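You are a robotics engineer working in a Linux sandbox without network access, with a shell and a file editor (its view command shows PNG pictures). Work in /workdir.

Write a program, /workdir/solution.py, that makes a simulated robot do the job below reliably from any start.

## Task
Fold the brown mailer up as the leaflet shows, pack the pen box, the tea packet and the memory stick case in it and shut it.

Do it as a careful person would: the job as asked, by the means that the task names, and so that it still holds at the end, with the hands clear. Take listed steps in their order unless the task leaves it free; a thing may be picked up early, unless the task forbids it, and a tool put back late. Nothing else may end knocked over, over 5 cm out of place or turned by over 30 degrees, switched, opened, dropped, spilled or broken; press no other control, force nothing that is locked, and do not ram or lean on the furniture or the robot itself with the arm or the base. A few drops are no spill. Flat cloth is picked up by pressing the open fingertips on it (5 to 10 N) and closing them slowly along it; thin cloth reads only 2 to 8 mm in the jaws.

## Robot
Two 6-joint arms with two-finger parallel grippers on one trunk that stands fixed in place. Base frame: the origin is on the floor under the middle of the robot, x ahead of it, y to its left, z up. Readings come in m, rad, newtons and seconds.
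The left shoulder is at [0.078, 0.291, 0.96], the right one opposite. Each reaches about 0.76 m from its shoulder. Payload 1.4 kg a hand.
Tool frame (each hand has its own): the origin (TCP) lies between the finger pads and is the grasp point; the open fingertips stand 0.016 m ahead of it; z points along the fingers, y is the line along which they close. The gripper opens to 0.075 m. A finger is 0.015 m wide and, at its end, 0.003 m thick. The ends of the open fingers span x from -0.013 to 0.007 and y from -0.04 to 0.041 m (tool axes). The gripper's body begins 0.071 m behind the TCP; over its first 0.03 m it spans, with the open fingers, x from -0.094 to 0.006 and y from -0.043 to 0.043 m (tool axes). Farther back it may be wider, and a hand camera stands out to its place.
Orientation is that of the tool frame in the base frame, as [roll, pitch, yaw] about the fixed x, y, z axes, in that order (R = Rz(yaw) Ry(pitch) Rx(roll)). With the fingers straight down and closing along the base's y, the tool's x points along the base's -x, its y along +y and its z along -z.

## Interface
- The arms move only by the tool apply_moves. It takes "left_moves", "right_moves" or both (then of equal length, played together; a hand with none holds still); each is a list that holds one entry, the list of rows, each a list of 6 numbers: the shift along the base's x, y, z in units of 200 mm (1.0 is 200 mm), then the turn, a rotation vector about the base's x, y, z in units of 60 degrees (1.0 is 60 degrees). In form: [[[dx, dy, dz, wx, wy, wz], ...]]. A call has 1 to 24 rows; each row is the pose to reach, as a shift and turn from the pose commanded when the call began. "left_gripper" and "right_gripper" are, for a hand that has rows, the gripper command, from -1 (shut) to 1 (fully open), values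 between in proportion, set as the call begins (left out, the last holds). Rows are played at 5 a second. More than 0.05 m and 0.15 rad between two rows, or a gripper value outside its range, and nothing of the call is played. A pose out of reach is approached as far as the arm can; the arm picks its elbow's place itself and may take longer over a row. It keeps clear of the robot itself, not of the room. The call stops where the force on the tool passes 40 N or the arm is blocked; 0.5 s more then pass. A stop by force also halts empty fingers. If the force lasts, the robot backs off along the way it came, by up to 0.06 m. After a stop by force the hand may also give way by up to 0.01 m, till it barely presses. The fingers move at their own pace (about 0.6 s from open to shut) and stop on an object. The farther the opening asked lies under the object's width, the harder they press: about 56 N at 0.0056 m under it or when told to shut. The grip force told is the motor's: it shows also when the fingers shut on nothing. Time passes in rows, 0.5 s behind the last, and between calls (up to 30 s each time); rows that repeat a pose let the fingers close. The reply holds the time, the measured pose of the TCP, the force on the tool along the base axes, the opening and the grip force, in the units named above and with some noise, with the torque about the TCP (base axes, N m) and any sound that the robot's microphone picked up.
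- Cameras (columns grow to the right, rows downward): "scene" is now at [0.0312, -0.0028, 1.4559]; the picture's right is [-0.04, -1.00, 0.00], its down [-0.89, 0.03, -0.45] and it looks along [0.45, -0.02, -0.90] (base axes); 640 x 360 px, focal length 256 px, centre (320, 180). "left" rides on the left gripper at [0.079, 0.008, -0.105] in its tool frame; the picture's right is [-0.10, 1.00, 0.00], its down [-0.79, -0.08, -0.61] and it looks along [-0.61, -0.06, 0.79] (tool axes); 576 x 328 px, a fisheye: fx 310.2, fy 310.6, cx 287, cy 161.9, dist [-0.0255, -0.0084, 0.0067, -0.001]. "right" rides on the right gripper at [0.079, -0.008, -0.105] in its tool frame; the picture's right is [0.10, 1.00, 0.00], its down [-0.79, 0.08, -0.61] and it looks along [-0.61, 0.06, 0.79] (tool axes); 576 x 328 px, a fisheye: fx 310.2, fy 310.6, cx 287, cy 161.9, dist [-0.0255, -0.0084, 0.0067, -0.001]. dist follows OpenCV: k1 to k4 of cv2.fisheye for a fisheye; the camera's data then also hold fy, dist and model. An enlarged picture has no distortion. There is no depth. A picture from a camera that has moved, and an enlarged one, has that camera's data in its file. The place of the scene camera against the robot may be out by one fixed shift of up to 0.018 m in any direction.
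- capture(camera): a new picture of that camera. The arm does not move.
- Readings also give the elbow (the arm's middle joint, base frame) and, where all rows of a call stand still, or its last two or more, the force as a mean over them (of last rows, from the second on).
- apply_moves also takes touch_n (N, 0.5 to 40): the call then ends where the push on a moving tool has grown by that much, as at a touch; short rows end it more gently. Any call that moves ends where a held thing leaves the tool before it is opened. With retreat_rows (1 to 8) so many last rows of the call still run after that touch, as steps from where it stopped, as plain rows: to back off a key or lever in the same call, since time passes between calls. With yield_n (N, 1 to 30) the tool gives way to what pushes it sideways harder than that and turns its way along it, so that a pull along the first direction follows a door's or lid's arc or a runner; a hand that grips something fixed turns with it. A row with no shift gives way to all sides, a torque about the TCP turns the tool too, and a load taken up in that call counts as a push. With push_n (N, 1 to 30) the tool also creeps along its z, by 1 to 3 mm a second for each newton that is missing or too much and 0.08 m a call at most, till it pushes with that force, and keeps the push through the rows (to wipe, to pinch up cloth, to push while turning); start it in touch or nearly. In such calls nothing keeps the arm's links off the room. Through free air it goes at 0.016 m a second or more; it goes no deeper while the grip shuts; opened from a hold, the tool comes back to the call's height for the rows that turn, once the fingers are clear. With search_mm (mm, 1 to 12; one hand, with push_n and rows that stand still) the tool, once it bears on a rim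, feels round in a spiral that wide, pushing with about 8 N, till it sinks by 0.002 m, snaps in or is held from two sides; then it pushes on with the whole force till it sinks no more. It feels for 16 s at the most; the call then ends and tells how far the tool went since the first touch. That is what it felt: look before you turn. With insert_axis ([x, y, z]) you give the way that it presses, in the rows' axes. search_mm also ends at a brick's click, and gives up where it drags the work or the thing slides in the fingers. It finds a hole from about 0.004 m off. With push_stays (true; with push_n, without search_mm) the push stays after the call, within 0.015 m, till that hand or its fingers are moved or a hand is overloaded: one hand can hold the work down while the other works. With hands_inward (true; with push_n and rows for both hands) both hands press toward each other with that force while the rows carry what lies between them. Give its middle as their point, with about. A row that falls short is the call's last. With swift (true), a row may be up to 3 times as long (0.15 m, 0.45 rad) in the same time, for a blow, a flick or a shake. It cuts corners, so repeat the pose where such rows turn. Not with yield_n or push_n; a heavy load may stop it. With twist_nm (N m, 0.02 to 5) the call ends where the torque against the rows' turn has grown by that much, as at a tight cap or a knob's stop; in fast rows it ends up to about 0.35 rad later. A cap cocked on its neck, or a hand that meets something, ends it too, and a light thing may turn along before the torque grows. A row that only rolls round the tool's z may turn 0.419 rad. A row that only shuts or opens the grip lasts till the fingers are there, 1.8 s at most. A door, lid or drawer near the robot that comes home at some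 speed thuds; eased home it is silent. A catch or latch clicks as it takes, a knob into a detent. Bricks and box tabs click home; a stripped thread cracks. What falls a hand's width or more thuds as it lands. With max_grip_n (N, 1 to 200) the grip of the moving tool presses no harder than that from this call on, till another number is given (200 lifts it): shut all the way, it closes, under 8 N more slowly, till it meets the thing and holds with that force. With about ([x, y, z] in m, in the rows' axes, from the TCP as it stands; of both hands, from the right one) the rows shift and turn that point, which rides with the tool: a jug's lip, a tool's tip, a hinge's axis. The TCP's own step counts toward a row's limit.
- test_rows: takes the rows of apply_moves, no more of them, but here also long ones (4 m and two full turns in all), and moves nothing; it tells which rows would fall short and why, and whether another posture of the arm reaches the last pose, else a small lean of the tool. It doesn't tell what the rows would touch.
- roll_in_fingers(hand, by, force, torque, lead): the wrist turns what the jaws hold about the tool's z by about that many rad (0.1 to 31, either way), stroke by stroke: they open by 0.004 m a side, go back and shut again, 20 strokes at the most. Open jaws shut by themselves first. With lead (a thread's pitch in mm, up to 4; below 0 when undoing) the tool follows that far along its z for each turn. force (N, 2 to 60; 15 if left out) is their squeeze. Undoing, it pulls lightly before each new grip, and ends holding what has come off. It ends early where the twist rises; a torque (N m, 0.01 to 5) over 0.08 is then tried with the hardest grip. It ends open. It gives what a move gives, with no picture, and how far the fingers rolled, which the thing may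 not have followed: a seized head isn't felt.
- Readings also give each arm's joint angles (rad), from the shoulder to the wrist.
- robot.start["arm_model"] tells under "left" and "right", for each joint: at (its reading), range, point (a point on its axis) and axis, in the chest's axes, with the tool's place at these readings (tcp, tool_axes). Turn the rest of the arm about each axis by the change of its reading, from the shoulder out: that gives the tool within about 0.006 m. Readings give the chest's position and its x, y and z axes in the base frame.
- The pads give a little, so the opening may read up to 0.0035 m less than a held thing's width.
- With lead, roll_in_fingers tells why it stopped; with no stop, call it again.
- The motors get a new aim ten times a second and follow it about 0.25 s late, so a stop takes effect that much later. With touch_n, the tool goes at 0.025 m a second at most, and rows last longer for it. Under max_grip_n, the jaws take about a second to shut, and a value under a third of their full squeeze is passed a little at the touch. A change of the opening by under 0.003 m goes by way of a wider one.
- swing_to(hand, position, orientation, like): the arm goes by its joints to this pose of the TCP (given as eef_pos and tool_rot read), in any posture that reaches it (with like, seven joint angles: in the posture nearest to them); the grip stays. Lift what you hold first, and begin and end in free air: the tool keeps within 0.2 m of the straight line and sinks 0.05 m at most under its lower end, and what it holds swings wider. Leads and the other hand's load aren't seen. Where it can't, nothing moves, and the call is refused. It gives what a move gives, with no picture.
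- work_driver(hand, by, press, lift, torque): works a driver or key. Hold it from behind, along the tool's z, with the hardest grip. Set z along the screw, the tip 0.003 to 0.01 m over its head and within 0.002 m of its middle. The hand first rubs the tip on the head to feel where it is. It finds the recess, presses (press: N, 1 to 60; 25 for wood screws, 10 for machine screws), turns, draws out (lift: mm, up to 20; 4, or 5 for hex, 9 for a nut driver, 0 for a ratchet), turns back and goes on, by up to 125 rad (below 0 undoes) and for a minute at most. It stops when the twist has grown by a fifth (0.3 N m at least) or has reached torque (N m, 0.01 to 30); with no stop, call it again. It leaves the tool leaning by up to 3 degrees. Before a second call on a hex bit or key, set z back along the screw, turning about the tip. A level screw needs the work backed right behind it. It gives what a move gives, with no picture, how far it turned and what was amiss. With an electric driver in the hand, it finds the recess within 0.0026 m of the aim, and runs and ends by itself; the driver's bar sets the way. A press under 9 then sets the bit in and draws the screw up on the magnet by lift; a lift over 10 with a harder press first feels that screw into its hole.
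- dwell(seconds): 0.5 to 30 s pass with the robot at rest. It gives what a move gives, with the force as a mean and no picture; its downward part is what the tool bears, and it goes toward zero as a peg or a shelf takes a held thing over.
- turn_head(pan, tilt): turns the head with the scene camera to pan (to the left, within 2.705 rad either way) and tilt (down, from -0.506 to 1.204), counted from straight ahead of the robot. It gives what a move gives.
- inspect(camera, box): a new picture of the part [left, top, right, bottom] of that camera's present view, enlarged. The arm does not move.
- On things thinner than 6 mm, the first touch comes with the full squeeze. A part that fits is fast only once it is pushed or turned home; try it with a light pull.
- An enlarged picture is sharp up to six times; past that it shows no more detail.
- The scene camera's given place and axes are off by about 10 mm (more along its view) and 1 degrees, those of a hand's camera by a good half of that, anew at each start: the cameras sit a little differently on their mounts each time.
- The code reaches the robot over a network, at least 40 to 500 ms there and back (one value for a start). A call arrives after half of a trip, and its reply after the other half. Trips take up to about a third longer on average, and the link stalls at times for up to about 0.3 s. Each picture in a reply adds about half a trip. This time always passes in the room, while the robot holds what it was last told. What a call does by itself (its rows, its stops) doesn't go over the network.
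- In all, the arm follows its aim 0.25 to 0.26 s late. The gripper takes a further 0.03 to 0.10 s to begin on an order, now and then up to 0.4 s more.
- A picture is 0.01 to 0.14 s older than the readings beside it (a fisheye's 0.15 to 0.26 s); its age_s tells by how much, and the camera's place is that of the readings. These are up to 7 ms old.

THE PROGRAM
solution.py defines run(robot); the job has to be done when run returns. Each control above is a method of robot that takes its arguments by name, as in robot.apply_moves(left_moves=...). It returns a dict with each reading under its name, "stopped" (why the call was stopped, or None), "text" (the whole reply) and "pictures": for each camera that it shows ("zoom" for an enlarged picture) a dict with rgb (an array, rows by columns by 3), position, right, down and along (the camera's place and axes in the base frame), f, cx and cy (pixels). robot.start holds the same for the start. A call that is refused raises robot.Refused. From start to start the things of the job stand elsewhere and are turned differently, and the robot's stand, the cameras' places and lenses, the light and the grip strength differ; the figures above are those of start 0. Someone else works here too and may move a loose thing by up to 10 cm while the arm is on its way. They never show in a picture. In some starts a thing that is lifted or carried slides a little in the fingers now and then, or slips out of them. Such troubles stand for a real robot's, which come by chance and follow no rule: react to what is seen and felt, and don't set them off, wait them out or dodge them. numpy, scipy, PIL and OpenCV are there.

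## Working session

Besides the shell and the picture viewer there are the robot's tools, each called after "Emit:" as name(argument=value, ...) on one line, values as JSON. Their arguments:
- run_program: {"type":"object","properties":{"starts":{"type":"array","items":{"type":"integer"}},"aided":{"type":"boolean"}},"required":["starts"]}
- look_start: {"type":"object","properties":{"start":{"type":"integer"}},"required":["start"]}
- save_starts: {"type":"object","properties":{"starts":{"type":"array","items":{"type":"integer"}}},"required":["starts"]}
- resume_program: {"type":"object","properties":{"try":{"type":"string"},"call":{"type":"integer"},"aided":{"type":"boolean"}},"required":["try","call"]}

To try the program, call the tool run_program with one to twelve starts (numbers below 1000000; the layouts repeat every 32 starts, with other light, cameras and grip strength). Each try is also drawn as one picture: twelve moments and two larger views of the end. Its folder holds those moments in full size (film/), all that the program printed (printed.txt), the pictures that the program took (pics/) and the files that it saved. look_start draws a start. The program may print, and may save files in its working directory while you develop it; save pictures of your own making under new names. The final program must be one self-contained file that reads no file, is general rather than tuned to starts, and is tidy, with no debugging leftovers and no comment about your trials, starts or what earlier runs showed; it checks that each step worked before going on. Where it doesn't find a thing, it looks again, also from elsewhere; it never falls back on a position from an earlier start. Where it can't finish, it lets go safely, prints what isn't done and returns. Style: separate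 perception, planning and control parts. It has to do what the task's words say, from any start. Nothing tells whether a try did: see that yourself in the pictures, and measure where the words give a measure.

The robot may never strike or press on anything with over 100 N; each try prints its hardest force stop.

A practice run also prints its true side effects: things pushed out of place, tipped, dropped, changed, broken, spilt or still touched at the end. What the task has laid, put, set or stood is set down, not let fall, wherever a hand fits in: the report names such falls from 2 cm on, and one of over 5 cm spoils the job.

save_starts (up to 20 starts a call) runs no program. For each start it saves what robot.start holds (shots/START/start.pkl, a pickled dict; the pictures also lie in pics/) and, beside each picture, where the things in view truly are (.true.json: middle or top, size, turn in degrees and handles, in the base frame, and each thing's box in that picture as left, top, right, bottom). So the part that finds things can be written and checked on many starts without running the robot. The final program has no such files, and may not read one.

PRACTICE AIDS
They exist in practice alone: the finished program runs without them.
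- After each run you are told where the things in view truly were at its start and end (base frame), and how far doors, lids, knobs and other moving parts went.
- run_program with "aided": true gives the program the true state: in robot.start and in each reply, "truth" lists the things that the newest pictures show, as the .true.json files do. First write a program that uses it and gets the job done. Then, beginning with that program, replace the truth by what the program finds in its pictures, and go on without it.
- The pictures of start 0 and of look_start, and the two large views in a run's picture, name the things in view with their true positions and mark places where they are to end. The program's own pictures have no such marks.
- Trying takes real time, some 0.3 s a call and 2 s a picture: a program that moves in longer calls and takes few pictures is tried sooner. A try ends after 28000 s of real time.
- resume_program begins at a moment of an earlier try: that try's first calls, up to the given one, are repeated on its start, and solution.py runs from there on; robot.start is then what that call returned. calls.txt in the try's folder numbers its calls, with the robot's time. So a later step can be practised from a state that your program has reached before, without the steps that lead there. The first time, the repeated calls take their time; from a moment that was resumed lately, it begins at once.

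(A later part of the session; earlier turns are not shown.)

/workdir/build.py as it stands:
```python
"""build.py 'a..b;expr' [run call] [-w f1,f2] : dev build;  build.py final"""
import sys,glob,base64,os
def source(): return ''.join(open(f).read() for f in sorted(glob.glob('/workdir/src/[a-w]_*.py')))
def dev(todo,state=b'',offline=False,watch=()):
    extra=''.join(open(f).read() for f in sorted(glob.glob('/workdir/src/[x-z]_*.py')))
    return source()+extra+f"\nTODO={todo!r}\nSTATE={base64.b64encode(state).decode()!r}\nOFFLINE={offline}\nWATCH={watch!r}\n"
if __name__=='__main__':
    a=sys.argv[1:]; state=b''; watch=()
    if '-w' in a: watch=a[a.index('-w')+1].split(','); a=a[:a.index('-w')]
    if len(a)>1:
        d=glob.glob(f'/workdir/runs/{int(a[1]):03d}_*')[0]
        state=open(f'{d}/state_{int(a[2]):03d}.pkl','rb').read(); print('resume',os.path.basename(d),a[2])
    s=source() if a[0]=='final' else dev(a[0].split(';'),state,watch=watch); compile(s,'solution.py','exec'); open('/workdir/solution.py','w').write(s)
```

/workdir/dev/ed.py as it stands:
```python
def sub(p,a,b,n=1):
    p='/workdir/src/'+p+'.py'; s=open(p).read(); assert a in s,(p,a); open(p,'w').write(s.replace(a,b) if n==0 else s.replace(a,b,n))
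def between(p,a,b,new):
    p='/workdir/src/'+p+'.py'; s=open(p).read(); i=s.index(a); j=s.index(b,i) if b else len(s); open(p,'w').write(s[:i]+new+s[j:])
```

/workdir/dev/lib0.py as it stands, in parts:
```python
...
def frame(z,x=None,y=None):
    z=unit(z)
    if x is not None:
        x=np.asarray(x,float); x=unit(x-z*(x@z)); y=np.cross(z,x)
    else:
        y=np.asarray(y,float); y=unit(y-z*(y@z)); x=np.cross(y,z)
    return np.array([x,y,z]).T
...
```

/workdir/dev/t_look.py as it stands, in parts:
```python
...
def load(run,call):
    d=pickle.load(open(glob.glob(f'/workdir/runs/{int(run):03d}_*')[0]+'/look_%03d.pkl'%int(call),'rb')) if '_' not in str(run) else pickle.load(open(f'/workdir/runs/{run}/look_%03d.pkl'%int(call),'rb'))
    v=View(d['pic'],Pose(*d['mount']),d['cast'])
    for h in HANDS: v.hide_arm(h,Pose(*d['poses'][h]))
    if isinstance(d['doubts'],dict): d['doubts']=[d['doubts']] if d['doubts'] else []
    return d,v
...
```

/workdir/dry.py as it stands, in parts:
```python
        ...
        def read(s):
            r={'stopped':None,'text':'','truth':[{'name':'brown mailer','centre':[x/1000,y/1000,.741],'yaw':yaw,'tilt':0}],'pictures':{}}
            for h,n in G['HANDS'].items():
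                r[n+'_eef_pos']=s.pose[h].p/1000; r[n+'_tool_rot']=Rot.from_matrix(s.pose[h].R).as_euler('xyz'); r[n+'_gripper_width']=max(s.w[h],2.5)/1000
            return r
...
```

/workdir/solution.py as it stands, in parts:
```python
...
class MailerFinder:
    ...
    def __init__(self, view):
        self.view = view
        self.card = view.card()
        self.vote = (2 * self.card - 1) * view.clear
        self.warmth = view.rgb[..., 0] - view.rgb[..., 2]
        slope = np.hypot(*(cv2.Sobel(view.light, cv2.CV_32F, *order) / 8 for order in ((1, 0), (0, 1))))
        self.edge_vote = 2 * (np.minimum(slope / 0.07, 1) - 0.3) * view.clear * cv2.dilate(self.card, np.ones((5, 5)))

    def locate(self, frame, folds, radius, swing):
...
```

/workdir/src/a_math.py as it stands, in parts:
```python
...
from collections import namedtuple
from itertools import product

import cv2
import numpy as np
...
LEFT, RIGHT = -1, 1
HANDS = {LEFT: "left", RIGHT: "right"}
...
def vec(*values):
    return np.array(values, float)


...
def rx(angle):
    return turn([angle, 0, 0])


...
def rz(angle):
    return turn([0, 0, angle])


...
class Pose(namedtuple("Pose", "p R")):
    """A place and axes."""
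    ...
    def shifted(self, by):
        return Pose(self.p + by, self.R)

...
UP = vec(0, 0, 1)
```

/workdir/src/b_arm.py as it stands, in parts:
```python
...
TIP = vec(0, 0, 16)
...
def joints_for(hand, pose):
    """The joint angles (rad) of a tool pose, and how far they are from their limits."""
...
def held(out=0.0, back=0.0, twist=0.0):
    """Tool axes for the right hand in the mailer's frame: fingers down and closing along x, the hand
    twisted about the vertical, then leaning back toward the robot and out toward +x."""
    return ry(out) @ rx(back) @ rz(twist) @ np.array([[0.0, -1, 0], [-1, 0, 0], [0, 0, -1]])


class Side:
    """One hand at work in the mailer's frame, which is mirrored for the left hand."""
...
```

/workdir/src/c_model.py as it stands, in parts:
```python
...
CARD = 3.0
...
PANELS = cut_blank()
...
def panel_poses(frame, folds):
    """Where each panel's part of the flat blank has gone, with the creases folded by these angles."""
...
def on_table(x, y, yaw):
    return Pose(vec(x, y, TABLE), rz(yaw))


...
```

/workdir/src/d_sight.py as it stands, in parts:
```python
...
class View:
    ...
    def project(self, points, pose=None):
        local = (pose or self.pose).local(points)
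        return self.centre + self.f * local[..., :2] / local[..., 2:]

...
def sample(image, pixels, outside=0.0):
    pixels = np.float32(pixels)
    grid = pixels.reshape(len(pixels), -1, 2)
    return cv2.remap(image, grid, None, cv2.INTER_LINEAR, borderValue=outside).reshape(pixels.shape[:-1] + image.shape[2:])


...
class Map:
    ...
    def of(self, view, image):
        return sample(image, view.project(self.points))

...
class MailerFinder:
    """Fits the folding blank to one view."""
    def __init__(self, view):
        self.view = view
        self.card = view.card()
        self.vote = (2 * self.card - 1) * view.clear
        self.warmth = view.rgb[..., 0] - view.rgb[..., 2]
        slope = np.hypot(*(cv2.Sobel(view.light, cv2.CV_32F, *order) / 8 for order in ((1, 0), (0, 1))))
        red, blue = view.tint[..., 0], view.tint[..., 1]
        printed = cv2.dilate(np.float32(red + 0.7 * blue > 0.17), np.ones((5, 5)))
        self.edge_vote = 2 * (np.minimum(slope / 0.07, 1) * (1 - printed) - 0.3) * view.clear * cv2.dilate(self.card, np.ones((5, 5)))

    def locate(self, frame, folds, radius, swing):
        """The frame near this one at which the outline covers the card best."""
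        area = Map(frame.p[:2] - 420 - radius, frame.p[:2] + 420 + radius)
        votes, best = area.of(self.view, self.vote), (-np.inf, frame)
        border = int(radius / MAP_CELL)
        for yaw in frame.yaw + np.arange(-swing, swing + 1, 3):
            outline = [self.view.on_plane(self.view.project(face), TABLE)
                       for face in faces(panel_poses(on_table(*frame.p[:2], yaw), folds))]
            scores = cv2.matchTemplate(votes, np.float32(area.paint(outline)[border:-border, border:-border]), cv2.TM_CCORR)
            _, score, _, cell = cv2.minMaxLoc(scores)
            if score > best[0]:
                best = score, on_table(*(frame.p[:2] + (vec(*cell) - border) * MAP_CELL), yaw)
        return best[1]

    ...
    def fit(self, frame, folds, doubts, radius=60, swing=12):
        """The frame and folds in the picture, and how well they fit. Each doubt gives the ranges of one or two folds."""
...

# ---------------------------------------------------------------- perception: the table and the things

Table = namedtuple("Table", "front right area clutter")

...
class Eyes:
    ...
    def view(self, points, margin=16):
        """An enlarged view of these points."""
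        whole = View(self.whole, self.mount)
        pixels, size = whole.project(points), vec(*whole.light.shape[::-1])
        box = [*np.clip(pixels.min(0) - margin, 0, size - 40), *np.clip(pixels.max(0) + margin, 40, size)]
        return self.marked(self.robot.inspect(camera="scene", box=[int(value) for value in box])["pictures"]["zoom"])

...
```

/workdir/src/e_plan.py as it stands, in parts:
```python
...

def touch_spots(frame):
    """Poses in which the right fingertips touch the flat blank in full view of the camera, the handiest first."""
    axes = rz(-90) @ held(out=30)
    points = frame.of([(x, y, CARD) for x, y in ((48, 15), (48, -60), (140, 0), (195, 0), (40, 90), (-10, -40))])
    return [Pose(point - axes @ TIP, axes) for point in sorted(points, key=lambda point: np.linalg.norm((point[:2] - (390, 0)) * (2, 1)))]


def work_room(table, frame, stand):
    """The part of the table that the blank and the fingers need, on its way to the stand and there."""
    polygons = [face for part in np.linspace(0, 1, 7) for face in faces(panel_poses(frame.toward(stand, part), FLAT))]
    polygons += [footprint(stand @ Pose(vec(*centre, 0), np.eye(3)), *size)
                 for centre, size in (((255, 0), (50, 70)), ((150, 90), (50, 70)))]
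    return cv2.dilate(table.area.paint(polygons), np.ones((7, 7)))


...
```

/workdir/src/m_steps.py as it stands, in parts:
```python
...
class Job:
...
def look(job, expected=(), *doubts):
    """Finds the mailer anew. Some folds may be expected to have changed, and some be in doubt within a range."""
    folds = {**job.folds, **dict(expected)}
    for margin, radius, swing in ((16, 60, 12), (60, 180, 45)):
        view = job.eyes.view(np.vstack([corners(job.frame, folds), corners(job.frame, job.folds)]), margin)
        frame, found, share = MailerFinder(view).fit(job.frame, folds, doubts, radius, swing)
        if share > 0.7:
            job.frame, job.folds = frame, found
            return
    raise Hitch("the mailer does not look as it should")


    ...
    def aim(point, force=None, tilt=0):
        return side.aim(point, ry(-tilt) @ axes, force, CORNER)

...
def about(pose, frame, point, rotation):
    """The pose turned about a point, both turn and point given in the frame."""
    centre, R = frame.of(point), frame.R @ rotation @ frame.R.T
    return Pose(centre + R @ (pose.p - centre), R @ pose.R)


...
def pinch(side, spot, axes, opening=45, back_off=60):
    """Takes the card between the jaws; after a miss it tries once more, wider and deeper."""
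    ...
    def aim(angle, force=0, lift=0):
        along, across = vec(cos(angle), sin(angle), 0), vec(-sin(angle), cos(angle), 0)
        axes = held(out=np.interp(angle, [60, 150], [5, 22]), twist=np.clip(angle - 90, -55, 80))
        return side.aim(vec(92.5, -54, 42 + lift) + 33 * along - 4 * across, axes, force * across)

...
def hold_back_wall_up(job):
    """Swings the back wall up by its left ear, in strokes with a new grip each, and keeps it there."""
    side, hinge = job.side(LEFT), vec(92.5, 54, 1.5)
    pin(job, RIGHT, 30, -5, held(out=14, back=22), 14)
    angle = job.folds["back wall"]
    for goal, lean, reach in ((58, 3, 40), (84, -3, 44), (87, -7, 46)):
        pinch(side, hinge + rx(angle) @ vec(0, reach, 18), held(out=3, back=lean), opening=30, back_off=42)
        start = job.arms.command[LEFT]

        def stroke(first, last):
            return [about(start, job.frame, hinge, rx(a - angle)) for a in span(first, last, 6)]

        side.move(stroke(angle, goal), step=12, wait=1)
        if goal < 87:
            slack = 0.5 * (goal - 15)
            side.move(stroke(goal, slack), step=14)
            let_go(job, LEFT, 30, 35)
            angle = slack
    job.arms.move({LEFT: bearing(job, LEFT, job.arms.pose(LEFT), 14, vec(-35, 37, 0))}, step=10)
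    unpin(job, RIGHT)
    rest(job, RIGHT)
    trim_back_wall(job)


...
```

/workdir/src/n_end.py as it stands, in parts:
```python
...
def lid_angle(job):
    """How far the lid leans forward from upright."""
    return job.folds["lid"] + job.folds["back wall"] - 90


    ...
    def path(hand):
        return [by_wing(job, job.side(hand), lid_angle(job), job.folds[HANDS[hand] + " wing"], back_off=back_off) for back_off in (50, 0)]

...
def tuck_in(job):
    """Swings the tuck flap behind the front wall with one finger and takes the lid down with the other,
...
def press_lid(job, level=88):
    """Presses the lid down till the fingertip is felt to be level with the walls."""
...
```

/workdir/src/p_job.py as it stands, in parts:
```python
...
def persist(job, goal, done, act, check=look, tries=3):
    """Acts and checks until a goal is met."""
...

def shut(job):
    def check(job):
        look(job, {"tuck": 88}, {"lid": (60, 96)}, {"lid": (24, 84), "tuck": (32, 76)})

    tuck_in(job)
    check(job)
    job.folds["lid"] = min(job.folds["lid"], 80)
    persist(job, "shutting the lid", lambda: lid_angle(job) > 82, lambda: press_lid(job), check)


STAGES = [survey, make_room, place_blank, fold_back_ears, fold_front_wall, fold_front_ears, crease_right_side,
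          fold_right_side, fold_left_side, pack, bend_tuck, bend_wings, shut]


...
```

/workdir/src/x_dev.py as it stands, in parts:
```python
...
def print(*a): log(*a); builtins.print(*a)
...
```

```bash
cd /workdir && python3 - <<'E'
exec(open('dev/ed.py').read())
between('e_plan','def touch_spots','def work_room','''def touch_spots(frame):
    """Poses in which the right fingertips touch the flat blank in full view of the camera, the handiest first."""
    def rated(point, out, back):
        axes = rz(-90) @ held(out, back)
        pose = Pose(point - axes @ TIP, axes)
        margin = min(joints_for(RIGHT, pose.shifted(height * UP))[1] for height in (0, 100))
        return min(margin, 0.15) - np.linalg.norm((point[:2] - (390, 0)) * (2, 1)) / 2000 - back / 400, pose

    points = frame.of([(x, y, CARD) for x, y in ((48, 15), (48, -60), (130, 0), (205, 10), (205, -15), (40, 90), (-10, -40))])
    spots = [max((rated(point, *lean) for lean in product((30, 40), (0, 14, 28))), key=itemgetter(0)) for point in points]
    return [pose for _, pose in sorted(spots, key=itemgetter(0), reverse=True)]


''')
sub('a_math','from itertools import product\n','from itertools import product\nfrom operator import itemgetter\n')
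between('d_sight','        red, blue = view.tint[..., 0], view.tint[..., 1]\n        printed','\n    def locate','''        self.edge_vote = 2 * (np.minimum(slope / 0.07, 1) - 0.3) * view.clear * cv2.dilate(self.card, np.ones((5, 5)))
''')
sub('d_sight','''

# ---------------------------------------------------------------- perception: the table and the things''','''

def find_lid_crease(view, frame, folds):
    """The fold of a lid that is well down, from the first step in brightness on the way from its hinge to the front."""
    crease = [(hand * x, PANELS["tuck"].hinge[1], 0) for hand in HANDS for x in range(56, 78)]
    for angle in range(46, 104):
        pixels = view.project(panel_poses(frame, {**folds, "lid": angle})["lid"].of(crease))
        if abs(np.mean(sample(view.light, pixels - (0, 2)) - sample(view.light, pixels + (0, 2)))) > 0.035:
            break
    return angle


# ---------------------------------------------------------------- perception: the table and the things''')
E
cat > dev/t_print.py <<'E'
import sys; sys.path.insert(0,'/workdir/dev'); 
from t_look import *
for a in sys.argv[1:]:
    d,v=load(*a.split(':')); F,f,q=MailerFinder(v).fit(Pose(*d['frame']),{**d['folds'],'lid':90,'tuck':88},[{"lid": (24, 58), "tuck": (32, 64)}],*d['more'])
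    print(a,'%.2f'%q,f['lid'],f['tuck'],find_lid_crease(v,F,f),d['true'].get('lid'),d['true'].get('tuck'))
    crease = [(hand * x, 228.3, 0) for hand in HANDS for x in range(56, 78)]
    print('  ',*['%d'%(100*np.mean(sample(v.light,p-(0,2))-sample(v.light,p+(0,2)))) for t in range(46,104,2) for p in [v.project(panel_poses(F,{**f,'lid':t})['lid'].of(crease))]])
E
python3 dev/t_print.py 073_start3:315 073_start3:327 070_start5:319 070_start5:338 070_start5:345 072_start5:335 072_start5:360
python3 - <<'E'
import sys,json,glob; sys.path.insert(0,'/workdir'); import build; exec(build.source())
for s in range(32):
    t=json.load(open(glob.glob(f'/workdir/shots/{s}/pics/*scene*.true.json')[0])); t=t if isinstance(t,list) else t.get('things',t)
    m=[x for x in t if x['name']=='brown mailer'][0]; F=on_table(m['centre'][0]*1000,m['centre'][1]*1000,m['yaw'])
    S=touch_spots(F)
    print(s,'%.0f,%.0f b%.0f'%(*S[0].of(TIP)[:2],np.degrees(np.arcsin(S[0].R[0,2]))),*['%.2f'%min(joints_for(RIGHT,p.shifted(h*UP))[1] for h in(0,100)) for p in S[:3]],end=' | ')
E
```

```text
073_start3:315 0.98 57.0 67.0 49 None 96.2
   0 3 -3 0 0 0 -1 0 0 0 0 0 0 2 -10 0 -3 0 1 0 1 2 2 1 3 5 6 6 6
073_start3:327 0.99 93.0 89.0 97 None None
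   3 2 -2 -1 0 0 0 0 0 0 0 0 0 0 0 0 0 0 0 0 0 0 0 0 0 3 5 3 79
070_start5:319 0.48 31.0 53.0 67 None None
   0 0 0 0 0 0 0 0 1 1 2 3 18 2 6 5 6 8 7 9 10 12 11 10 8 7 7 6 5
070_start5:338 0.91 37.0 37.0 55 None 45.7
   0 0 0 0 2 38 50 13 -14 0 -1 0 3 7 8 12 17 -4 0 6 4 4 3 5 3 3 0 3 4
070_start5:345 0.95 32.0 49.0 55 None 45.7
   0 0 0 0 3 37 53 6 -10 0 -1 0 4 6 7 11 15 -11 2 7 4 1 3 5 4 2 -1 4 5
072_start5:335 0.95 33.0 49.0 54 None 42.6
   0 0 0 0 23 38 1 3 5 8 15 -12 -6 -2 1 5 8 9 12 13 -9 2 6 6 3 2 4 3 2
072_start5:360 0.98 55.0 55.0 46 None 94.2
   -6 0 1 0 -1 -1 0 0 0 0 0 0 0 3 -16 -6 -4 0 1 2 2 3 5 4 6 7 8 14 32
0 432,130 b-0 0.41 0.53 1.05 | 1 411,38 b-0 0.78 1.02 0.92 | 2 307,81 b-0 1.07 0.72 0.24 | 3 411,-22 b-0 0.83 0.75 0.49 | 4 404,118 b-0 0.42 0.60 0.28 | 5 424,9 b-0 0.78 0.52 0.74 | 6 418,102 b-0 0.40 0.31 0.21 | 7 428,85 b-0 0.40 0.16 0.39 | 8 379,77 b-0 0.85 1.00 1.05 | 9 375,-12 b-0 0.93 0.75 0.88 | 10 380,92 b-0 0.76 0.50 0.30 | 11 322,82 b-0 1.03 1.01 0.50 | 12 355,14 b-0 0.98 0.64 0.65 | 13 400,-8 b-0 0.86 0.79 0.51 | 14 321,67 b-0 1.04 0.41 0.61 | 15 330,92 b-0 1.00 0.35 1.04 | 16 397,76 b-0 0.70 1.02 0.94 | 17 371,-4 b-0 0.94 0.97 0.58 | 18 453,34 b-0 0.42 0.20 0.18 | 19 368,21 b-0 0.94 0.90 0.96 | 20 373,29 b-0 0.93 0.96 0.43 | 21 502,124 b14 0.37 0.14 0.37 | 22 358,9 b-0 0.97 0.68 0.97 | 23 450,113 b-0 0.34 0.21 0.37 | 24 416,44 b-0 0.71 0.52 0.38 | 25 385,7 b-0 0.90 0.97 0.83 | 26 364,93 b-0 0.87 0.34 1.04 | 27 373,63 b-0 0.92 0.97 0.36 | 28 444,62 b-0 0.38 0.60 0.72 | 29 425,-17 b-0 0.78 0.85 0.83 | 30 414,38 b-0 0.75 0.34 0.40 | 31 366,72 b-0 0.93 0.99 0.51 | 
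```

```bash
cd /workdir && python3 - <<'E'
exec(open('dev/ed.py').read())
sub('d_sight','for x in range(56, 78)]','for x in range(53, 71)]')
sub('m_steps','''            job.frame, job.folds = frame, found
            return
''','''            job.frame, job.folds = frame, found
            return view
''')
between('p_job','def shut(job)','STAGES =','''def shut(job):
    """The lid stays down past its crease's own rest only with the tuck flap inside."""
    def check(job):
        view = look(job, {"lid": 90, "tuck": 88}, {"lid": (24, 58), "tuck": (32, 64)})
        if job.folds["lid"] > 47:
            job.folds["lid"] = find_lid_crease(view, job.frame, job.folds)

    persist(job, "tucking the flap in", lambda: job.folds["lid"] > 64, lambda: tuck_in(job), check)
    job.folds["lid"] = min(job.folds["lid"], 80)
    persist(job, "shutting the lid", lambda: lid_angle(job) > 81, lambda: press_lid(job), check)


''')
E
sed -i 's/range(56, 78)/range(53, 71)/' dev/t_print.py; python3 dev/t_print.py 073_start3:315 073_start3:327  072_start5:360
python3 - <<'E'
import sys; sys.path.insert(0,'/workdir'); import build; exec(build.source())
class A: pass
for X in (372,385,395,402,410):
  side=Side(None,LEFT,on_table(X,40,-90)); hinge=vec(92.5,54,1.5); out=[]
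  for angle,goal,lean,reach in ((0,58,3,40),(21,84,-3,44),(34,87,-7,46)):
    ax=held(out=3,back=lean); spot=hinge+rx(angle)@vec(0,reach,18)
    st=side.aim(spot,ax)
    out+=['%.2f/%.2f/%.2f'%(joints_for(LEFT,side.aim(spot-42*ax[:,2],ax))[1],joints_for(LEFT,st)[1],joints_for(LEFT,about(st,side.frame,hinge,rx(goal-angle)))[1])]
  print(X,*out)
E
grep -n "hold_back_wall_up" -A0 runs/073_start3/moves.txt | head -20; grep "look" runs/073_start*/moves.txt | grep -o "start[0-9]\|@[0-9]*,[0-9-]*,-[0-9]*" | tr '\n' ' ' | cut -c1-900
```

```text
073_start3:315 0.98 57.0 67.0 46 None 96.2
   -6 -1 0 0 0 0 0 0 0 0 0 0 0 2 -8 -1 -3 0 0 1 1 2 2 2 3 5 6 5 6
073_start3:327 0.99 93.0 89.0 46 None None
   -5 -1 0 0 0 0 0 0 0 0 0 0 0 0 0 0 0 0 0 0 0 0 0 0 0 3 6 5 78
072_start5:360 0.98 55.0 55.0 73 None 94.2
   0 0 0 0 0 0 0 0 0 0 0 0 0 3 -14 -8 -4 0 1 2 2 3 5 4 6 7 8 14 33
372 0.57/0.68/0.47 0.34/0.47/0.41 0.19/0.35/0.59
385 0.52/0.57/0.51 0.27/0.36/0.46 0.11/0.25/0.64
395 0.44/0.48/0.55 0.18/0.26/0.49 0.01/0.15/0.68
402 0.37/0.41/0.57 0.11/0.20/0.52 -0.05/0.09/0.70
410 0.30/0.34/0.60 0.04/0.12/0.54 -0.10/0.01/0.73
165:162 hold_back_wall_up:6 l[ 93 103  22] F[-0.3 -0.3 -0.9] w29.5  @386,48,-88
166:163 hold_back_wall_up:6 l[ 96 102  21] F[-0.7 -0.1 -0.7] w2.1 Lbe=86 @386,48,-88
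167:164 hold_back_wall_up:12 l[95 66 51] F[-0.3 -1.4  1.1] w1.8 BW=57 @386,48,-88
168:165 hold_back_wall_up:15 l[97 93 37] F[-0.9 -0.5 -0.5] w1.8 BW=22 @386,48,-88
--
172:169 hold_back_wall_up:6 l[93 93 38] F[-0.3 -0.3 -1. ] w30.1  @386,48,-88
173:170 hold_back_wall_up:6 l[98 92 37] F[-1.1 -0.3 -0.6] w2.4  @386,48,-88
174:171 hold_back_wall_up:12 l[96 44 50] F[-0.5 -1.6  1. ] w2.4 BW=83 @386,48,-88
175:172 hold_back_wall_up:15 l[97 84 44] F[-1.2 -0.5 -0.5] w2.2 BW=35 Lbe=87 @386,48,-88
--
179:176 hold_back_wall_up:6 l[94 84 46] F[-0.4 -0.4 -1.2] w30.0  @386,49,-88
180:177 hold_back_wall_up:6 l[98 83 44] F[-1.1 -0.3 -0.7] w2.5  @386,49,-87
181:178 hold_back_wall_up:12 l[97 42 49] F[-0.9 -1.2  0.6] w2.5 BW=86 Lbe=86 @386,49,-87
182:179 hold_back_wall_up:18 l[100  38  46] F[  2.8  -0.7 -13. ] w1.9 Lbe=84 @386,49,-87
start0 @365,202,-113 start0 @365,202,-113 start0 @365,201,-113 start2 @391,268,-117 start3 @458,178,-99 start3 @458,178,-99 start3 @412,76,-92 start3 @401,48,-90 start3 @401,48,-90 start3 @397,42,-90 start3 @397,42,-90 start3 @396,42,-90 start3 @397,35,-89 start3 @397,35,-89 start3 @392,34,-89 start3 @389,33,-91 start3 @393,40,-89 start3 @389,42,-86 start3 @390,41,-88 start3 @386,48,-88 start3 @386,49,-87 start3 @395,49,-83 start3 @391,41,-88 start3 @385,33,-88 start3 @388,33,-89 start3 @387,33,-89 start3 @387,33,-89 start3 @387,33,-89 start3 @386,33,-88 start3 @453,37,-91 start3 @448,34,-91 start3 @447,34,-91 start3 @448,32,-90 start3 @448,32,-90 start6 @462,165,-74 start6 @462,165,-74 start6 @418,74,-84 start6 @401,51,-87 start6 @401,51,-87 start6 @400,42,-89 start6 @400,42,-89 start6 @400,42,-89 start6 @393,37,-91 start6 @393,37,-91 start6 @395,35,-92 start6 @392,33,-94 start6 @397,39
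```

```bash
cd /workdir && python3 - <<'E'
exec(open('dev/ed.py').read())
sub('d_sight','range(46, 104)','range(53, 104)')
sub('m_steps','''        pinch(side, hinge + rx(angle) @ vec(0, reach, 18), held(out=3, back=lean), opening=30, back_off=42)
''','''        spot = hinge + rx(angle) @ vec(0, reach, 18)
        while lean < 10 and joints_for(LEFT, side.aim(spot + 42 * UP, held(3, lean)))[1] < 0.1:
            lean += 1
        pinch(side, spot, held(3, lean), opening=30, back_off=42)
''')
sub('../build','''d=glob.glob(f'/workdir/runs/{int(a[1]):03d}_*')[0]''','''d=glob.glob(f'/workdir/runs/{a[1]}' if '_' in a[1] else f'/workdir/runs/{int(a[1]):03d}_*')[0]''')
E
python3 build.py '..'
```

```text
(no output)
```

Emit:
run_program(starts=[0,2,6,7,21,22], aided=true)

```text
start 0: the program ran to its end; ended at 694 s after 315 calls; force stops 0; side effects: none; picture: runs/074_start0/film.png
truly, at the start (base frame, m): brown mailer middle [0.365, 0.202, 0.741], turned -113.0 degrees; pen box middle [0.252, -0.191, 0.748], turned -82.0 degrees; brown mailer inside top [0.368, 0.2, 0.743], turned -113.0 degrees; tea packet middle [0.38, -0.15, 0.748], turned -90.0 degrees; memory stick case middle [0.511, -0.253, 0.748], turned 43.0 degrees; brown mailer right front ear middle [0.238, 0.13, 0.741], turned to -0.0 degrees (shut 90.0, open 0.0); brown mailer right outer wall middle [0.312, 0.081, 0.741], turned to -0.0 degrees (shut 90.0, open 0.0); brown mailer front wall middle [0.283, 0.237, 0.741], turned to 0.0 degrees (shut 90.0, open 0.0); brown mailer right wall top middle [0.297, 0.045, 0.741], turned to 0.0 degrees (shut 90.0, open 0.0); brown mailer right back ear middle [0.399, 0.06, 0.741], turned to 0.0 degrees (shut 90.0, open 0.0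); brown mailer right inner wall middle [0.282, 0.01, 0.741], turned to 0.0 degrees (shut 90.0, open 0.0); brown mailer back wall middle [0.447, 0.166, 0.741], turned to -0.0 degrees (shut 90.0, open 0.0); brown mailer left front ear middle [0.33, 0.343, 0.741], turned to -0.0 degrees (shut 90.0, open 0.0); brown mailer left outer wall middle [0.417, 0.322, 0.741], turned to -0.0 degrees (shut 90.0, open 0.0); brown mailer right lid wing middle [0.483, 0.03, 0.741], turned to 0.0 degrees (shut 90.0, open 0.0); brown mailer lid middle [0.528, 0.131, 0.741], turned to -0.0 degrees (shut 90.0, open 0.0)
truly, at the end (base frame, m): brown mailer middle [0.441, 0.033, 0.741], turned -86.0 degrees; pen box middle [0.431, 0.035, 0.751], turned -86.0 degrees; brown mailer inside top [0.445, 0.033, 0.743], turned -86.0 degrees; tea packet middle [0.432, 0.03, 0.767], turned -86.0 degrees; memory stick case middle [0.431, 0.035, 0.783], turned 92.0 degrees; red t-shirt middle [0.43, 0.678, 0.77]; brown mailer left wall top middle [0.434, 0.125, 0.813], turned to 80.7 degrees (shut 90.0, open 0.0); brown mailer left front ear middle [0.404, 0.123, 0.776], turned to 89.5 degrees (shut 90.0, open 0.0); brown mailer left outer wall middle [0.434, 0.129, 0.777], turned to 89.7 degrees (shut 90.0, open 0.0); brown mailer left inner wall middle [0.435, 0.122, 0.779], turned to 98.7 degrees (shut 90.0, open 0.0); brown mailer left lid wing middle [0.446, 0.118, 0.785], turned to 89.2 degrees (shut 90.0, open 0.0); brown mailer left back ear middle [0.468, 0.128, 0.778], turned to 89.5 degrees (shut 90.0, open 0.0); brown mailer right front ear middle [0.418, -0.062, 0.776], turned to 89.5 degrees (shut 90.0, open 0.0); brown mailer right wall top middle [0.448, -0.059, 0.813], turned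 to 88.1 degrees (shut 90.0, open 0.0); brown mailer right outer wall middle [0.448, -0.063, 0.777], turned to 89.6 degrees (shut 90.0, open 0.0); brown mailer right inner wall middle [0.448, -0.056, 0.778], turned to 91.3 degrees (shut 90.0, open 0.0)
truly, parts that move: brown mailer right front ear turns from 90 (shut) to 0 (open) degrees: -0 at the start, -26.3 to 172 on the way, 89.5 at the end; brown mailer right outer wall turns from 90 (shut) to 0 (open) degrees: -0 at the start, -0.1 to 90.7 on the way, 89.6 at the end; brown mailer front wall turns from 90 (shut) to 0 (open) degrees: 0 at the start, 0 to 146.2 on the way, 89.7 at the end; brown mailer right wall top turns from 90 (shut) to 0 (open) degrees: 0 at the start, -0.2 to 93.6 on the way, 88.1 at the end; brown mailer right back ear turns from 90 (shut) to 0 (open) degrees: 0 at the start, 0 to 155.8 on the way, 89.5 at the end; brown mailer right inner wall turns from 90 (shut) to 0 (open) degrees: 0 at the start, 0 to 112.5 on the way, 91.3 at the end; brown mailer back wall turns from 90 (shut) to 0 (open) degrees: -0 at the start, -1.7 to 85.1 on the way, 83.3 at the end; brown mailer left front ear turns from 90 (shut) to 0 (open) degrees: -0 at the start, -26.3 to 172 on the way, 89.5 at the end

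start 2: the program ran to its end; ended at 806 s after 332 calls; force stops 0; side effects: none; picture: runs/074_start2/film.png
truly, at the start (base frame, m): brown mailer middle [0.391, 0.268, 0.741], turned -117.0 degrees; pen box middle [0.401, -0.266, 0.748], turned 138.0 degrees; brown mailer inside top [0.395, 0.266, 0.743], turned -117.0 degrees; tea packet middle [0.413, -0.14, 0.748], turned -91.0 degrees; memory stick case middle [0.585, -0.151, 0.748], turned 160.0 degrees; brown mailer right outer wall middle [0.331, 0.151, 0.741], turned to -0.0 degrees (shut 90.0, open 0.0); brown mailer right wall top middle [0.313, 0.116, 0.741], turned to 0.0 degrees (shut 90.0, open 0.0); brown mailer right front ear middle [0.26, 0.204, 0.741], turned to -0.0 degrees (shut 90.0, open 0.0); brown mailer right inner wall middle [0.296, 0.082, 0.741], turned to 0.0 degrees (shut 90.0, open 0.0); brown mailer right back ear middle [0.416, 0.124, 0.741], turned to 0.0 degrees (shut 90.0, open 0.0); brown mailer front wall middle [0.312, 0.308, 0.741], turned to 0.0 degrees (shut 90.0, open 0.0); brown mailer back wall middle [0.471, 0.227, 0.741], turned to -0.0 degrees (shut 90.0, open 0.0); brown mailer right lid wing middle [0.498, 0.089, 0.741], turned to 0.0 degrees (shut 90.0, open 0.0); brown mailer lid middle [0.549, 0.187, 0.741], turned to -0.0 degrees (shut 90.0, open 0.0); brown mailer left front ear middle [0.366, 0.412, 0.741], turned to -0.0 degrees (shut 90.0, open 0.0); brown mailer left outer wall middle [0.451, 0.385, 0.741], turned to -0.0 degrees (shut 90.0, open 0.0)
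truly, at the end (base frame, m): brown mailer middle [0.438, 0.037, 0.741], turned -83.0 degrees; pen box middle [0.43, 0.038, 0.751], turned -83.0 degrees; brown mailer inside top [0.442, 0.037, 0.743], turned -83.0 degrees; tea packet middle [0.43, 0.035, 0.767], turned -80.0 degrees; memory stick case middle [0.434, 0.056, 0.783], turned -82.0 degrees; brown mailer left wall top middle [0.426, 0.129, 0.813], turned to 80.0 degrees (shut 90.0, open 0.0); brown mailer left front ear middle [0.395, 0.125, 0.776], turned to 89.5 degrees (shut 90.0, open 0.0); brown mailer left outer wall middle [0.425, 0.132, 0.777], turned to 89.7 degrees (shut 90.0, open 0.0); brown mailer left inner wall middle [0.426, 0.125, 0.779], turned to 99.3 degrees (shut 90.0, open 0.0); brown mailer left lid wing middle [0.438, 0.123, 0.785], turned to 89.2 degrees (shut 90.0, open 0.0); brown mailer left back ear middle [0.46, 0.133, 0.778], turned to 89.5 degrees (shut 90.0, open 0.0); red t-shirt middle [0.48, 0.728, 0.77]; brown mailer right front ear middle [0.419, -0.059, 0.776], turned to 89.5 degrees (shut 90.0, open 0.0); brown mailer right wall top middle [0.45, -0.055, 0.813], turned to 83.0 degrees (shut 90.0, open 0.0); brown mailer right outer wall middle [0.45, -0.058, 0.777], turned to 89.6 degrees (shut 90.0, open 0.0); brown mailer right inner wall middle [0.449, -0.051, 0.778], turned to 96.3 degrees (shut 90.0, open 0.0)
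truly, parts that move: brown mailer right outer wall turns from 90 (shut) to 0 (open) degrees: -0 at the start, -0.1 to 90.7 on the way, 89.6 at the end; brown mailer right wall top turns from 90 (shut) to 0 (open) degrees: 0 at the start, -0.2 to 94.9 on the way, 83 at the end; brown mailer right front ear turns from 90 (shut) to 0 (open) degrees: -0 at the start, -27.9 to 172 on the way, 89.5 at the end; brown mailer right inner wall turns from 90 (shut) to 0 (open) degrees: 0 at the start, 0 to 112.2 on the way, 96.3 at the end; brown mailer right back ear turns from 90 (shut) to 0 (open) degrees: 0 at the start, 0 to 171.4 on the way, 89.8 at the end; brown mailer front wall turns from 90 (shut) to 0 (open) degrees: 0 at the start, 0 to 147.1 on the way, 88.3 at the end; brown mailer back wall turns from 90 (shut) to 0 (open) degrees: -0 at the start, -4 to 85.2 on the way, 82.7 at the end; brown mailer right lid wing turns from 90 (shut) to 0 (open) degrees: 0 at the start, -1.1 to 93.2 on the way, 89.1 at the end

start 6: the program ran to its end; ended at 483 s after 215 calls; force stops 1, the hardest at 40 N; side effects: none; picture: runs/074_start6/film.png
truly, at the start (base frame, m): brown mailer middle [0.462, 0.165, 0.741], turned -74.0 degrees; pen box middle [0.371, -0.167, 0.748], turned -88.0 degrees; brown mailer inside top [0.466, 0.166, 0.743], turned -74.0 degrees; tea packet middle [0.491, -0.228, 0.748], turned -125.0 degrees; memory stick case middle [0.643, -0.187, 0.748], turned 27.0 degrees; brown mailer front wall middle [0.376, 0.141, 0.741], turned to 0.0 degrees (shut 90.0, open 0.0); brown mailer right front ear middle [0.409, 0.029, 0.741], turned to -0.0 degrees (shut 90.0, open 0.0); brown mailer left front ear middle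 [0.346, 0.253, 0.741], turned to -0.0 degrees (shut 90.0, open 0.0); brown mailer right outer wall middle [0.498, 0.039, 0.741], turned to -0.0 degrees (shut 90.0, open 0.0); brown mailer left outer wall middle [0.426, 0.292, 0.741], turned to -0.0 degrees (shut 90.0, open 0.0); brown mailer right wall top middle [0.508, 0.001, 0.741], turned to 0.0 degrees (shut 90.0, open 0.0); brown mailer left wall top middle [0.416, 0.329, 0.741], turned to 0.0 degrees (shut 90.0, open 0.0); brown mailer back wall middle [0.548, 0.19, 0.741], turned to -0.0 degrees (shut 90.0, open 0.0); brown mailer right inner wall middle [0.519, -0.035, 0.741], turned to 0.0 degrees (shut 90.0, open 0.0); brown mailer left inner wall middle [0.405, 0.366, 0.741], turned to 0.0 degrees (shut 90.0, open 0.0); brown mailer right back ear middle [0.578, 0.077, 0.741], turned to 0.0 degrees (shut 90.0, open 0.0)
truly, at the end (base frame, m): brown mailer middle [0.42, 0.042, 0.741], turned -83.0 degrees; pen box middle [0.318, -0.301, 0.748], turned -88.0 degrees; brown mailer inside top [0.424, 0.042, 0.743], turned -83.0 degrees; tea packet middle [0.491, -0.228, 0.748], turned -125.0 degrees; memory stick case middle [0.643, -0.187, 0.748], turned 27.0 degrees; brown mailer left wall top middle [0.409, 0.134, 0.813], turned to 83.7 degrees (shut 90.0, open 0.0); brown mailer left lid wing middle [0.476, 0.16, 0.864], turned to 0.2 degrees (shut 90.0, open 0.0); brown mailer left front ear middle [0.378, 0.13, 0.776], turned to 89.5 degrees (shut 90.0, open 0.0); brown mailer left outer wall middle [0.409, 0.137, 0.777], turned to 89.6 degrees (shut 90.0, open 0.0); brown mailer left inner wall middle [0.409, 0.13, 0.778], turned to 95.7 degrees (shut 90.0, open 0.0); brown mailer left back ear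 middle [0.443, 0.138, 0.778], turned to 89.8 degrees (shut 90.0, open 0.0); brown mailer right wall top middle [0.43, -0.05, 0.813], turned to 81.1 degrees (shut 90.0, open 0.0); brown mailer right front ear middle [0.399, -0.054, 0.776], turned to 89.5 degrees (shut 90.0, open 0.0); red t-shirt middle [0.53, 0.678, 0.77]; brown mailer right lid wing middle [0.501, -0.06, 0.864], turned to 1.1 degrees (shut 90.0, open 0.0); brown mailer right outer wall middle [0.431, -0.053, 0.777], turned to 89.7 degrees (shut 90.0, open 0.0)
truly, parts that move: brown mailer front wall turns from 90 (shut) to 0 (open) degrees: 0 at the start, -0.1 to 151.2 on the way, 88.2 at the end; brown mailer right front ear turns from 90 (shut) to 0 (open) degrees: -0 at the start, -44.1 to 172 on the way, 89.5 at the end; brown mailer left front ear turns from 90 (shut) to 0 (open) degrees: -0 at the start, -44.1 to 172 on the way, 89.5 at the end; brown mailer right outer wall turns from 90 (shut) to 0 (open) degrees: -0 at the start, -0 to 90.6 on the way, 89.7 at the end; brown mailer left outer wall turns from 90 (shut) to 0 (open) degrees: -0 at the start, -0 to 90.5 on the way, 89.6 at the end; brown mailer right wall top turns from 90 (shut) to 0 (open) degrees: 0 at the start, -0.2 to 95.9 on the way, 81.1 at the end; brown mailer left wall top turns from 90 (shut) to 0 (open) degrees: 0 at the start, 0 to 83.8 on the way, 83.7 at the end; brown mailer back wall turns from 90 (shut) to 0 (open) degrees: -0 at the start, -0.5 to 85.6 on the way, 82.7 at the end
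Stopped: stopped in row 1 (left hand): the force on the tool passed its limit at 40 N (the readings are from after the stop); the commanded pose is now the measured one. Not done: fold left side, pack, bend tuck, bend wings, shut

start 7: the program ran to its end; ended at 805 s after 343 calls; force stops 0; side effects: none; picture: runs/074_start7/film.png
truly, at the start (base frame, m): brown mailer middle [0.362, 0.28, 0.741], turned -67.0 degrees; pen box middle [0.248, -0.185, 0.748], turned -92.0 degrees; brown mailer inside top [0.366, 0.281, 0.743], turned -67.0 degrees; tea packet middle [0.38, -0.05, 0.748], turned -90.0 degrees; memory stick case middle [0.343, -0.167, 0.748], turned 91.0 degrees; brown mailer right outer wall middle [0.413, 0.158, 0.741], turned to -0.0 degrees (shut 90.0, open 0.0); brown mailer front wall middle [0.28, 0.245, 0.741], turned to 0.0 degrees (shut 90.0, open 0.0); brown mailer back wall middle [0.445, 0.314, 0.741], turned to -0.0 degrees (shut 90.0, open 0.0); brown mailer right front ear middle [0.326, 0.138, 0.741], turned to -0.0 degrees (shut 90.0, open 0.0); brown mailer right back ear middle [0.488, 0.207, 0.741], turned to 0.0 degrees (shut 90.0, open 0.0); brown mailer right wall top middle [0.428, 0.123, 0.741], turned to 0.0 degrees (shut 90.0, open 0.0); brown mailer right inner wall middle [0.443, 0.087, 0.741], turned to 0.0 degrees (shut 90.0, open 0.0); brown mailer left outer wall middle [0.311, 0.401, 0.741], turned to -0.0 degrees (shut 90.0, open 0.0); brown mailer left front ear middle [0.236, 0.353, 0.741], turned to -0.0 degrees (shut 90.0, open 0.0); brown mailer lid middle [0.526, 0.349, 0.741], turned to -0.0 degrees (shut 90.0, open 0.0); brown mailer left back ear middle [0.398, 0.421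, 0.741], turned to 0.0 degrees (shut 90.0, open 0.0)
truly, at the end (base frame, m): brown mailer middle [0.445, 0.034, 0.741], turned -89.0 degrees; pen box middle [0.44, 0.034, 0.751], turned -86.0 degrees; brown mailer inside top [0.449, 0.034, 0.743], turned -89.0 degrees; tea packet middle [0.438, 0.046, 0.767], turned 91.0 degrees; memory stick case middle [0.454, 0.034, 0.783], turned 91.0 degrees; brown mailer left wall top middle [0.444, 0.127, 0.813], turned to 80.4 degrees (shut 90.0, open 0.0); brown mailer left front ear middle [0.414, 0.126, 0.776], turned to 89.5 degrees (shut 90.0, open 0.0); brown mailer left outer wall middle [0.444, 0.13, 0.777], turned to 89.7 degrees (shut 90.0, open 0.0); brown mailer left inner wall middle [0.444, 0.123, 0.779], turned to 99.0 degrees (shut 90.0, open 0.0); brown mailer left lid wing middle [0.455, 0.119, 0.786], turned to 89.1 degrees (shut 90.0, open 0.0); brown mailer left back ear middle [0.478, 0.127, 0.778], turned to 89.6 degrees (shut 90.0, open 0.0); red t-shirt middle [0.43, 0.778, 0.77]; brown mailer right front ear middle [0.416, -0.059, 0.776], turned to 89.5 degrees (shut 90.0, open 0.0); brown mailer right wall top middle [0.446, -0.059, 0.813], turned to 83.0 degrees (shut 90.0, open 0.0); brown mailer right outer wall middle [0.446, -0.062, 0.777], turned to 89.6 degrees (shut 90.0, open 0.0); brown mailer front wall middle [0.391, 0.033, 0.777], turned to 89.9 degrees (shut 90.0, open 0.0)
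truly, parts that move: brown mailer right outer wall turns from 90 (shut) to 0 (open) degrees: -0 at the start, -0.5 to 90.5 on the way, 89.6 at the end; brown mailer front wall turns from 90 (shut) to 0 (open) degrees: 0 at the start, 0 to 161.2 on the way, 89.9 at the end; brown mailer back wall turns from 90 (shut) to 0 (open) degrees: -0 at the start, -1.1 to 86.8 on the way, 82.7 at the end; brown mailer right front ear turns from 90 (shut) to 0 (open) degrees: -0 at the start, -77.1 to 172 on the way, 89.5 at the end; brown mailer right back ear turns from 90 (shut) to 0 (open) degrees: 0 at the start, 0 to 169.1 on the way, 89.8 at the end; brown mailer right wall top turns from 90 (shut) to 0 (open) degrees: 0 at the start, -0.4 to 98.6 on the way, 83 at the end; brown mailer right inner wall turns from 90 (shut) to 0 (open) degrees: 0 at the start, -0.6 to 109.9 on the way, 96.3 at the end; brown mailer left outer wall turns from 90 (shut) to 0 (open) degrees: -0 at the start, -0 to 90.5 on the way, 89.7 at the end

start 21: the program ran to its end; ended at 67 s after 45 calls; force stops 0; side effects: pen box was let fall 3 cm into its place; picture: runs/074_start21/film.png
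truly, at the start (base frame, m): brown mailer middle [0.467, 0.327, 0.741], turned -76.0 degrees; pen box middle [0.345, 0.013, 0.748], turned 104.0 degrees; brown mailer inside top [0.471, 0.328, 0.743], turned -76.0 degrees; tea packet middle [0.501, -0.125, 0.748], turned 71.0 degrees; memory stick case middle [0.631, -0.142, 0.748], turned 3.0 degrees; brown mailer front wall middle [0.381, 0.306, 0.741], turned to 0.0 degrees (shut 90.0, open 0.0); brown mailer right front ear middle [0.409, 0.193, 0.741], turned to -0.0 degrees (shut 90.0, open 0.0); brown mailer right outer wall middle [0.498, 0.199, 0.741], turned to -0.0 degrees (shut 90.0, open 0.0); brown mailer right wall top middle [0.508, 0.161, 0.741], turned to 0.0 degrees (shut 90.0, open 0.0); brown mailer left front ear middle [0.355, 0.42, 0.741], turned to -0.0 degrees (shut 90.0, open 0.0); brown mailer right inner wall middle [0.516, 0.124, 0.741], turned to 0.0 degrees (shut 90.0, open 0.0); brown mailer back wall middle [0.555, 0.348, 0.741], turned to -0.0 degrees (shut 90.0, open 0.0); brown mailer right back ear middle [0.58, 0.235, 0.741], turned to 0.0 degrees (shut 90.0, open 0.0); brown mailer left outer wall middle [0.437, 0.455, 0.741], turned to -0.0 degrees (shut 90.0, open 0.0); brown mailer left wall top middle [0.427, 0.493, 0.741], turned to 0.0 degrees (shut 90.0, open 0.0); brown mailer left back ear middle [0.526, 0.461, 0.741], turned to 0.0 degrees (shut 90.0, open 0.0)
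truly, at the end (base frame, m): brown mailer middle [0.468, 0.329, 0.742], turned -76.0 degrees; pen box middle [0.409, -0.062, 0.748], turned 157.0 degrees; brown mailer inside top [0.472, 0.33, 0.743], turned -76.0 degrees; tea packet middle [0.501, -0.125, 0.748], turned 71.0 degrees; memory stick case middle [0.631, -0.142, 0.748], turned 3.0 degrees; brown mailer left front ear middle [0.355, 0.421, 0.742], turned to 0.0 degrees (shut 90.0, open 0.0); brown mailer right inner wall middle [0.518, 0.127, 0.742], turned to 0.0 degrees (shut 90.0, open 0.0); brown mailer front wall middle [0.381, 0.308, 0.742], turned to 0.0 degrees (shut 90.0, open 0.0); brown mailer left outer wall middle [0.437, 0.457, 0.742], turned to -0.0 degrees (shut 90.0, open 0.0); brown mailer left wall top middle [0.427, 0.495, 0.742], turned to -0.0 degrees (shut 90.0, open 0.0); brown mailer right wall top middle [0.509, 0.164, 0.742], turned to -0.0 degrees (shut 90.0, open 0.0); brown mailer left inner wall middle [0.418, 0.532, 0.742], turned to -0.0 degrees (shut 90.0, open 0.0); brown mailer right front ear middle [0.41, 0.195, 0.742], turned to 0.0 degrees (shut 90.0, open 0.0); brown mailer right outer wall middle [0.5, 0.202, 0.742], turned to 0.0 degrees (shut 90.0, open 0.0); brown mailer left back ear middle [0.526, 0.464, 0.742], turned to 0.0 degrees (shut 90.0, open 0.0); brown mailer back wall middle [0.555, 0.351, 0.742], turned to -0.0 degrees (shut 90.0, open 0.0)
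truly, parts that move: brown mailer front wall turns from 90 (shut) to 0 (open) degrees: 0 at the start, 0 to 0 on the way, 0 at the end; brown mailer right front ear turns from 90 (shut) to 0 (open) degrees: -0 at the start, -0 to -0 on the way, 0 at the end; brown mailer right outer wall turns from 90 (shut) to 0 (open) degrees: -0 at the start, -0 to -0 on the way, 0 at the end; brown mailer right wall top turns from 90 (shut) to 0 (open) degrees: 0 at the start, 0 to 0 on the way, -0 at the end; brown mailer left front ear turns from 90 (shut) to 0 (open) degrees: -0 at the start, -0 to -0 on the way, 0 at the end; brown mailer right inner wall turns from 90 (shut) to 0 (open) degrees: 0 at the start, 0 to 0.1 on the way, 0 at the end; brown mailer back wall turns from 90 (shut) to 0 (open) degrees: -0 at the start, -0 to -0 on the way, -0 at the end; brown mailer right back ear turns from 90 (shut) to 0 (open) degrees: 0 at the start, 0 to 0 on the way, 0 at the end
Stopped: not found: pen box, tea packet, memory stick case. Not done: make room, place blank, fold back ears, fold front wall, fold front ears, crease right side, fold right side, fold left side, pack, bend tuck, bend wings, shut

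start 22: the program ran to its end; ended at 336 s after 122 calls; force stops 2, the hardest at 40 N; side effects: parcel pens on the floor; picture: runs/074_start22/film.png
truly, at the start (base frame, m): brown mailer middle [0.396, 0.133, 0.741], turned -107.0 degrees; pen box middle [0.31, -0.288, 0.748], turned -104.0 degrees; brown mailer inside top [0.4, 0.132, 0.743], turned -107.0 degrees; tea packet middle [0.443, -0.337, 0.748], turned -108.0 degrees; memory stick case middle [0.604, -0.339, 0.748], turned 14.0 degrees; brown mailer right front ear middle [0.277, 0.048, 0.741], turned to -0.0 degrees (shut 90.0, open 0.0); brown mailer right outer wall middle [0.357, 0.008, 0.741], turned to -0.0 degrees (shut 90.0, open 0.0); brown mailer right wall top middle [0.346, -0.029, 0.741], turned to 0.0 degrees (shut 90.0, open 0.0); brown mailer right inner wall middle [0.334, -0.066, 0.741], turned to 0.0 degrees (shut 90.0, open 0.0); brown mailer front wall middle [0.311, 0.16, 0.741], turned to 0.0 degrees (shut 90.0, open 0.0); brown mailer right back ear middle [0.446, -0.004, 0.741], turned to 0.0 degrees (shut 90.0, open 0.0); brown mailer back wall middle [0.482, 0.107, 0.741], turned to -0.0 degrees (shut 90.0, open 0.0); brown mailer left front ear middle [0.346, 0.271, 0.741], turned to -0.0 degrees (shut 90.0, open 0.0); brown mailer right lid wing middle [0.532, -0.025, 0.741], turned to 0.0 degrees (shut 90.0, open 0.0); brown mailer left outer wall middle [0.435, 0.259, 0.741], turned to -0.0 degrees (shut 90.0, open 0.0); brown mailer lid middle [0.566, 0.081, 0.741], turned to -0.0 degrees (shut 90.0, open 0.0)
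truly, at the end (base frame, m): brown mailer middle [0.324, -0.152, 0.742], turned -107.0 degrees; pen box middle [0.221, -0.464, 0.008], turned -64.0 degrees; brown mailer inside top [0.327, -0.153, 0.743], turned -107.0 degrees; tea packet middle [0.426, -0.384, 0.748], turned -112.0 degrees; memory stick case middle [0.604, -0.339, 0.748], turned 14.0 degrees; brown mailer right inner wall middle [0.262, -0.351, 0.743], turned to 0.6 degrees (shut 90.0, open 0.0); brown mailer right wall top middle [0.273, -0.314, 0.742], turned to 0.8 degrees (shut 90.0, open 0.0); brown mailer right outer wall middle [0.285, -0.277, 0.742], turned to 0.4 degrees (shut 90.0, open 0.0); brown mailer right back ear middle [0.381, -0.264, 0.765], turned to 94.1 degrees (shut 90.0, open 0.0); brown mailer right front ear middle [0.205, -0.237, 0.742], turned to 0.9 degrees (shut 90.0, open 0.0); brown mailer right lid wing middle [0.46, -0.31, 0.742], turned to 0.5 degrees (shut 90.0, open 0.0); red t-shirt middle [0.48, 0.578, 0.77]; brown mailer back wall middle [0.409, -0.178, 0.742], turned to -0.0 degrees (shut 90.0, open 0.0); brown mailer front wall middle [0.238, -0.125, 0.742], turned to 0.1 degrees (shut 90.0, open 0.0); brown mailer lid middle [0.493, -0.204, 0.742], turned to -0.0 degrees (shut 90.0, open 0.0); brown mailer tuck flap middle [0.574, -0.229, 0.742], turned to 0.0 degrees (shut 90.0, open 0.0)
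truly, parts that move: brown mailer right front ear turns from 90 (shut) to 0 (open) degrees: -0 at the start, -0 to 0.9 on the way, 0.9 at the end; brown mailer right outer wall turns from 90 (shut) to 0 (open) degrees: -0 at the start, -0 to 0.4 on the way, 0.4 at the end; brown mailer right wall top turns from 90 (shut) to 0 (open) degrees: 0 at the start, -0.2 to 0.8 on the way, 0.8 at the end; brown mailer right inner wall turns from 90 (shut) to 0 (open) degrees: 0 at the start, 0 to 0.6 on the way, 0.6 at the end; brown mailer front wall turns from 90 (shut) to 0 (open) degrees: 0 at the start, 0 to 0.1 on the way, 0.1 at the end; brown mailer right back ear turns from 90 (shut) to 0 (open) degrees: 0 at the start, 0 to 170.4 on the way, 94.1 at the end; brown mailer back wall turns from 90 (shut) to 0 (open) degrees: -0 at the start, -0 to -0 on the way, -0 at the end; brown mailer left front ear turns from 90 (shut) to 0 (open) degrees: -0 at the start, -0 to -0 on the way, 0 at the end
Stopped: folding the left back ear: stopped in row 3 (left hand): the force on the tool passed its limit at 40 N (the readings are from after the stop); the commanded pose is now the measured one. Not done: fold back ears, fold front wall, fold front ears, crease right side, fold right side, fold left side, pack, bend tuck, bend wings, shut
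```

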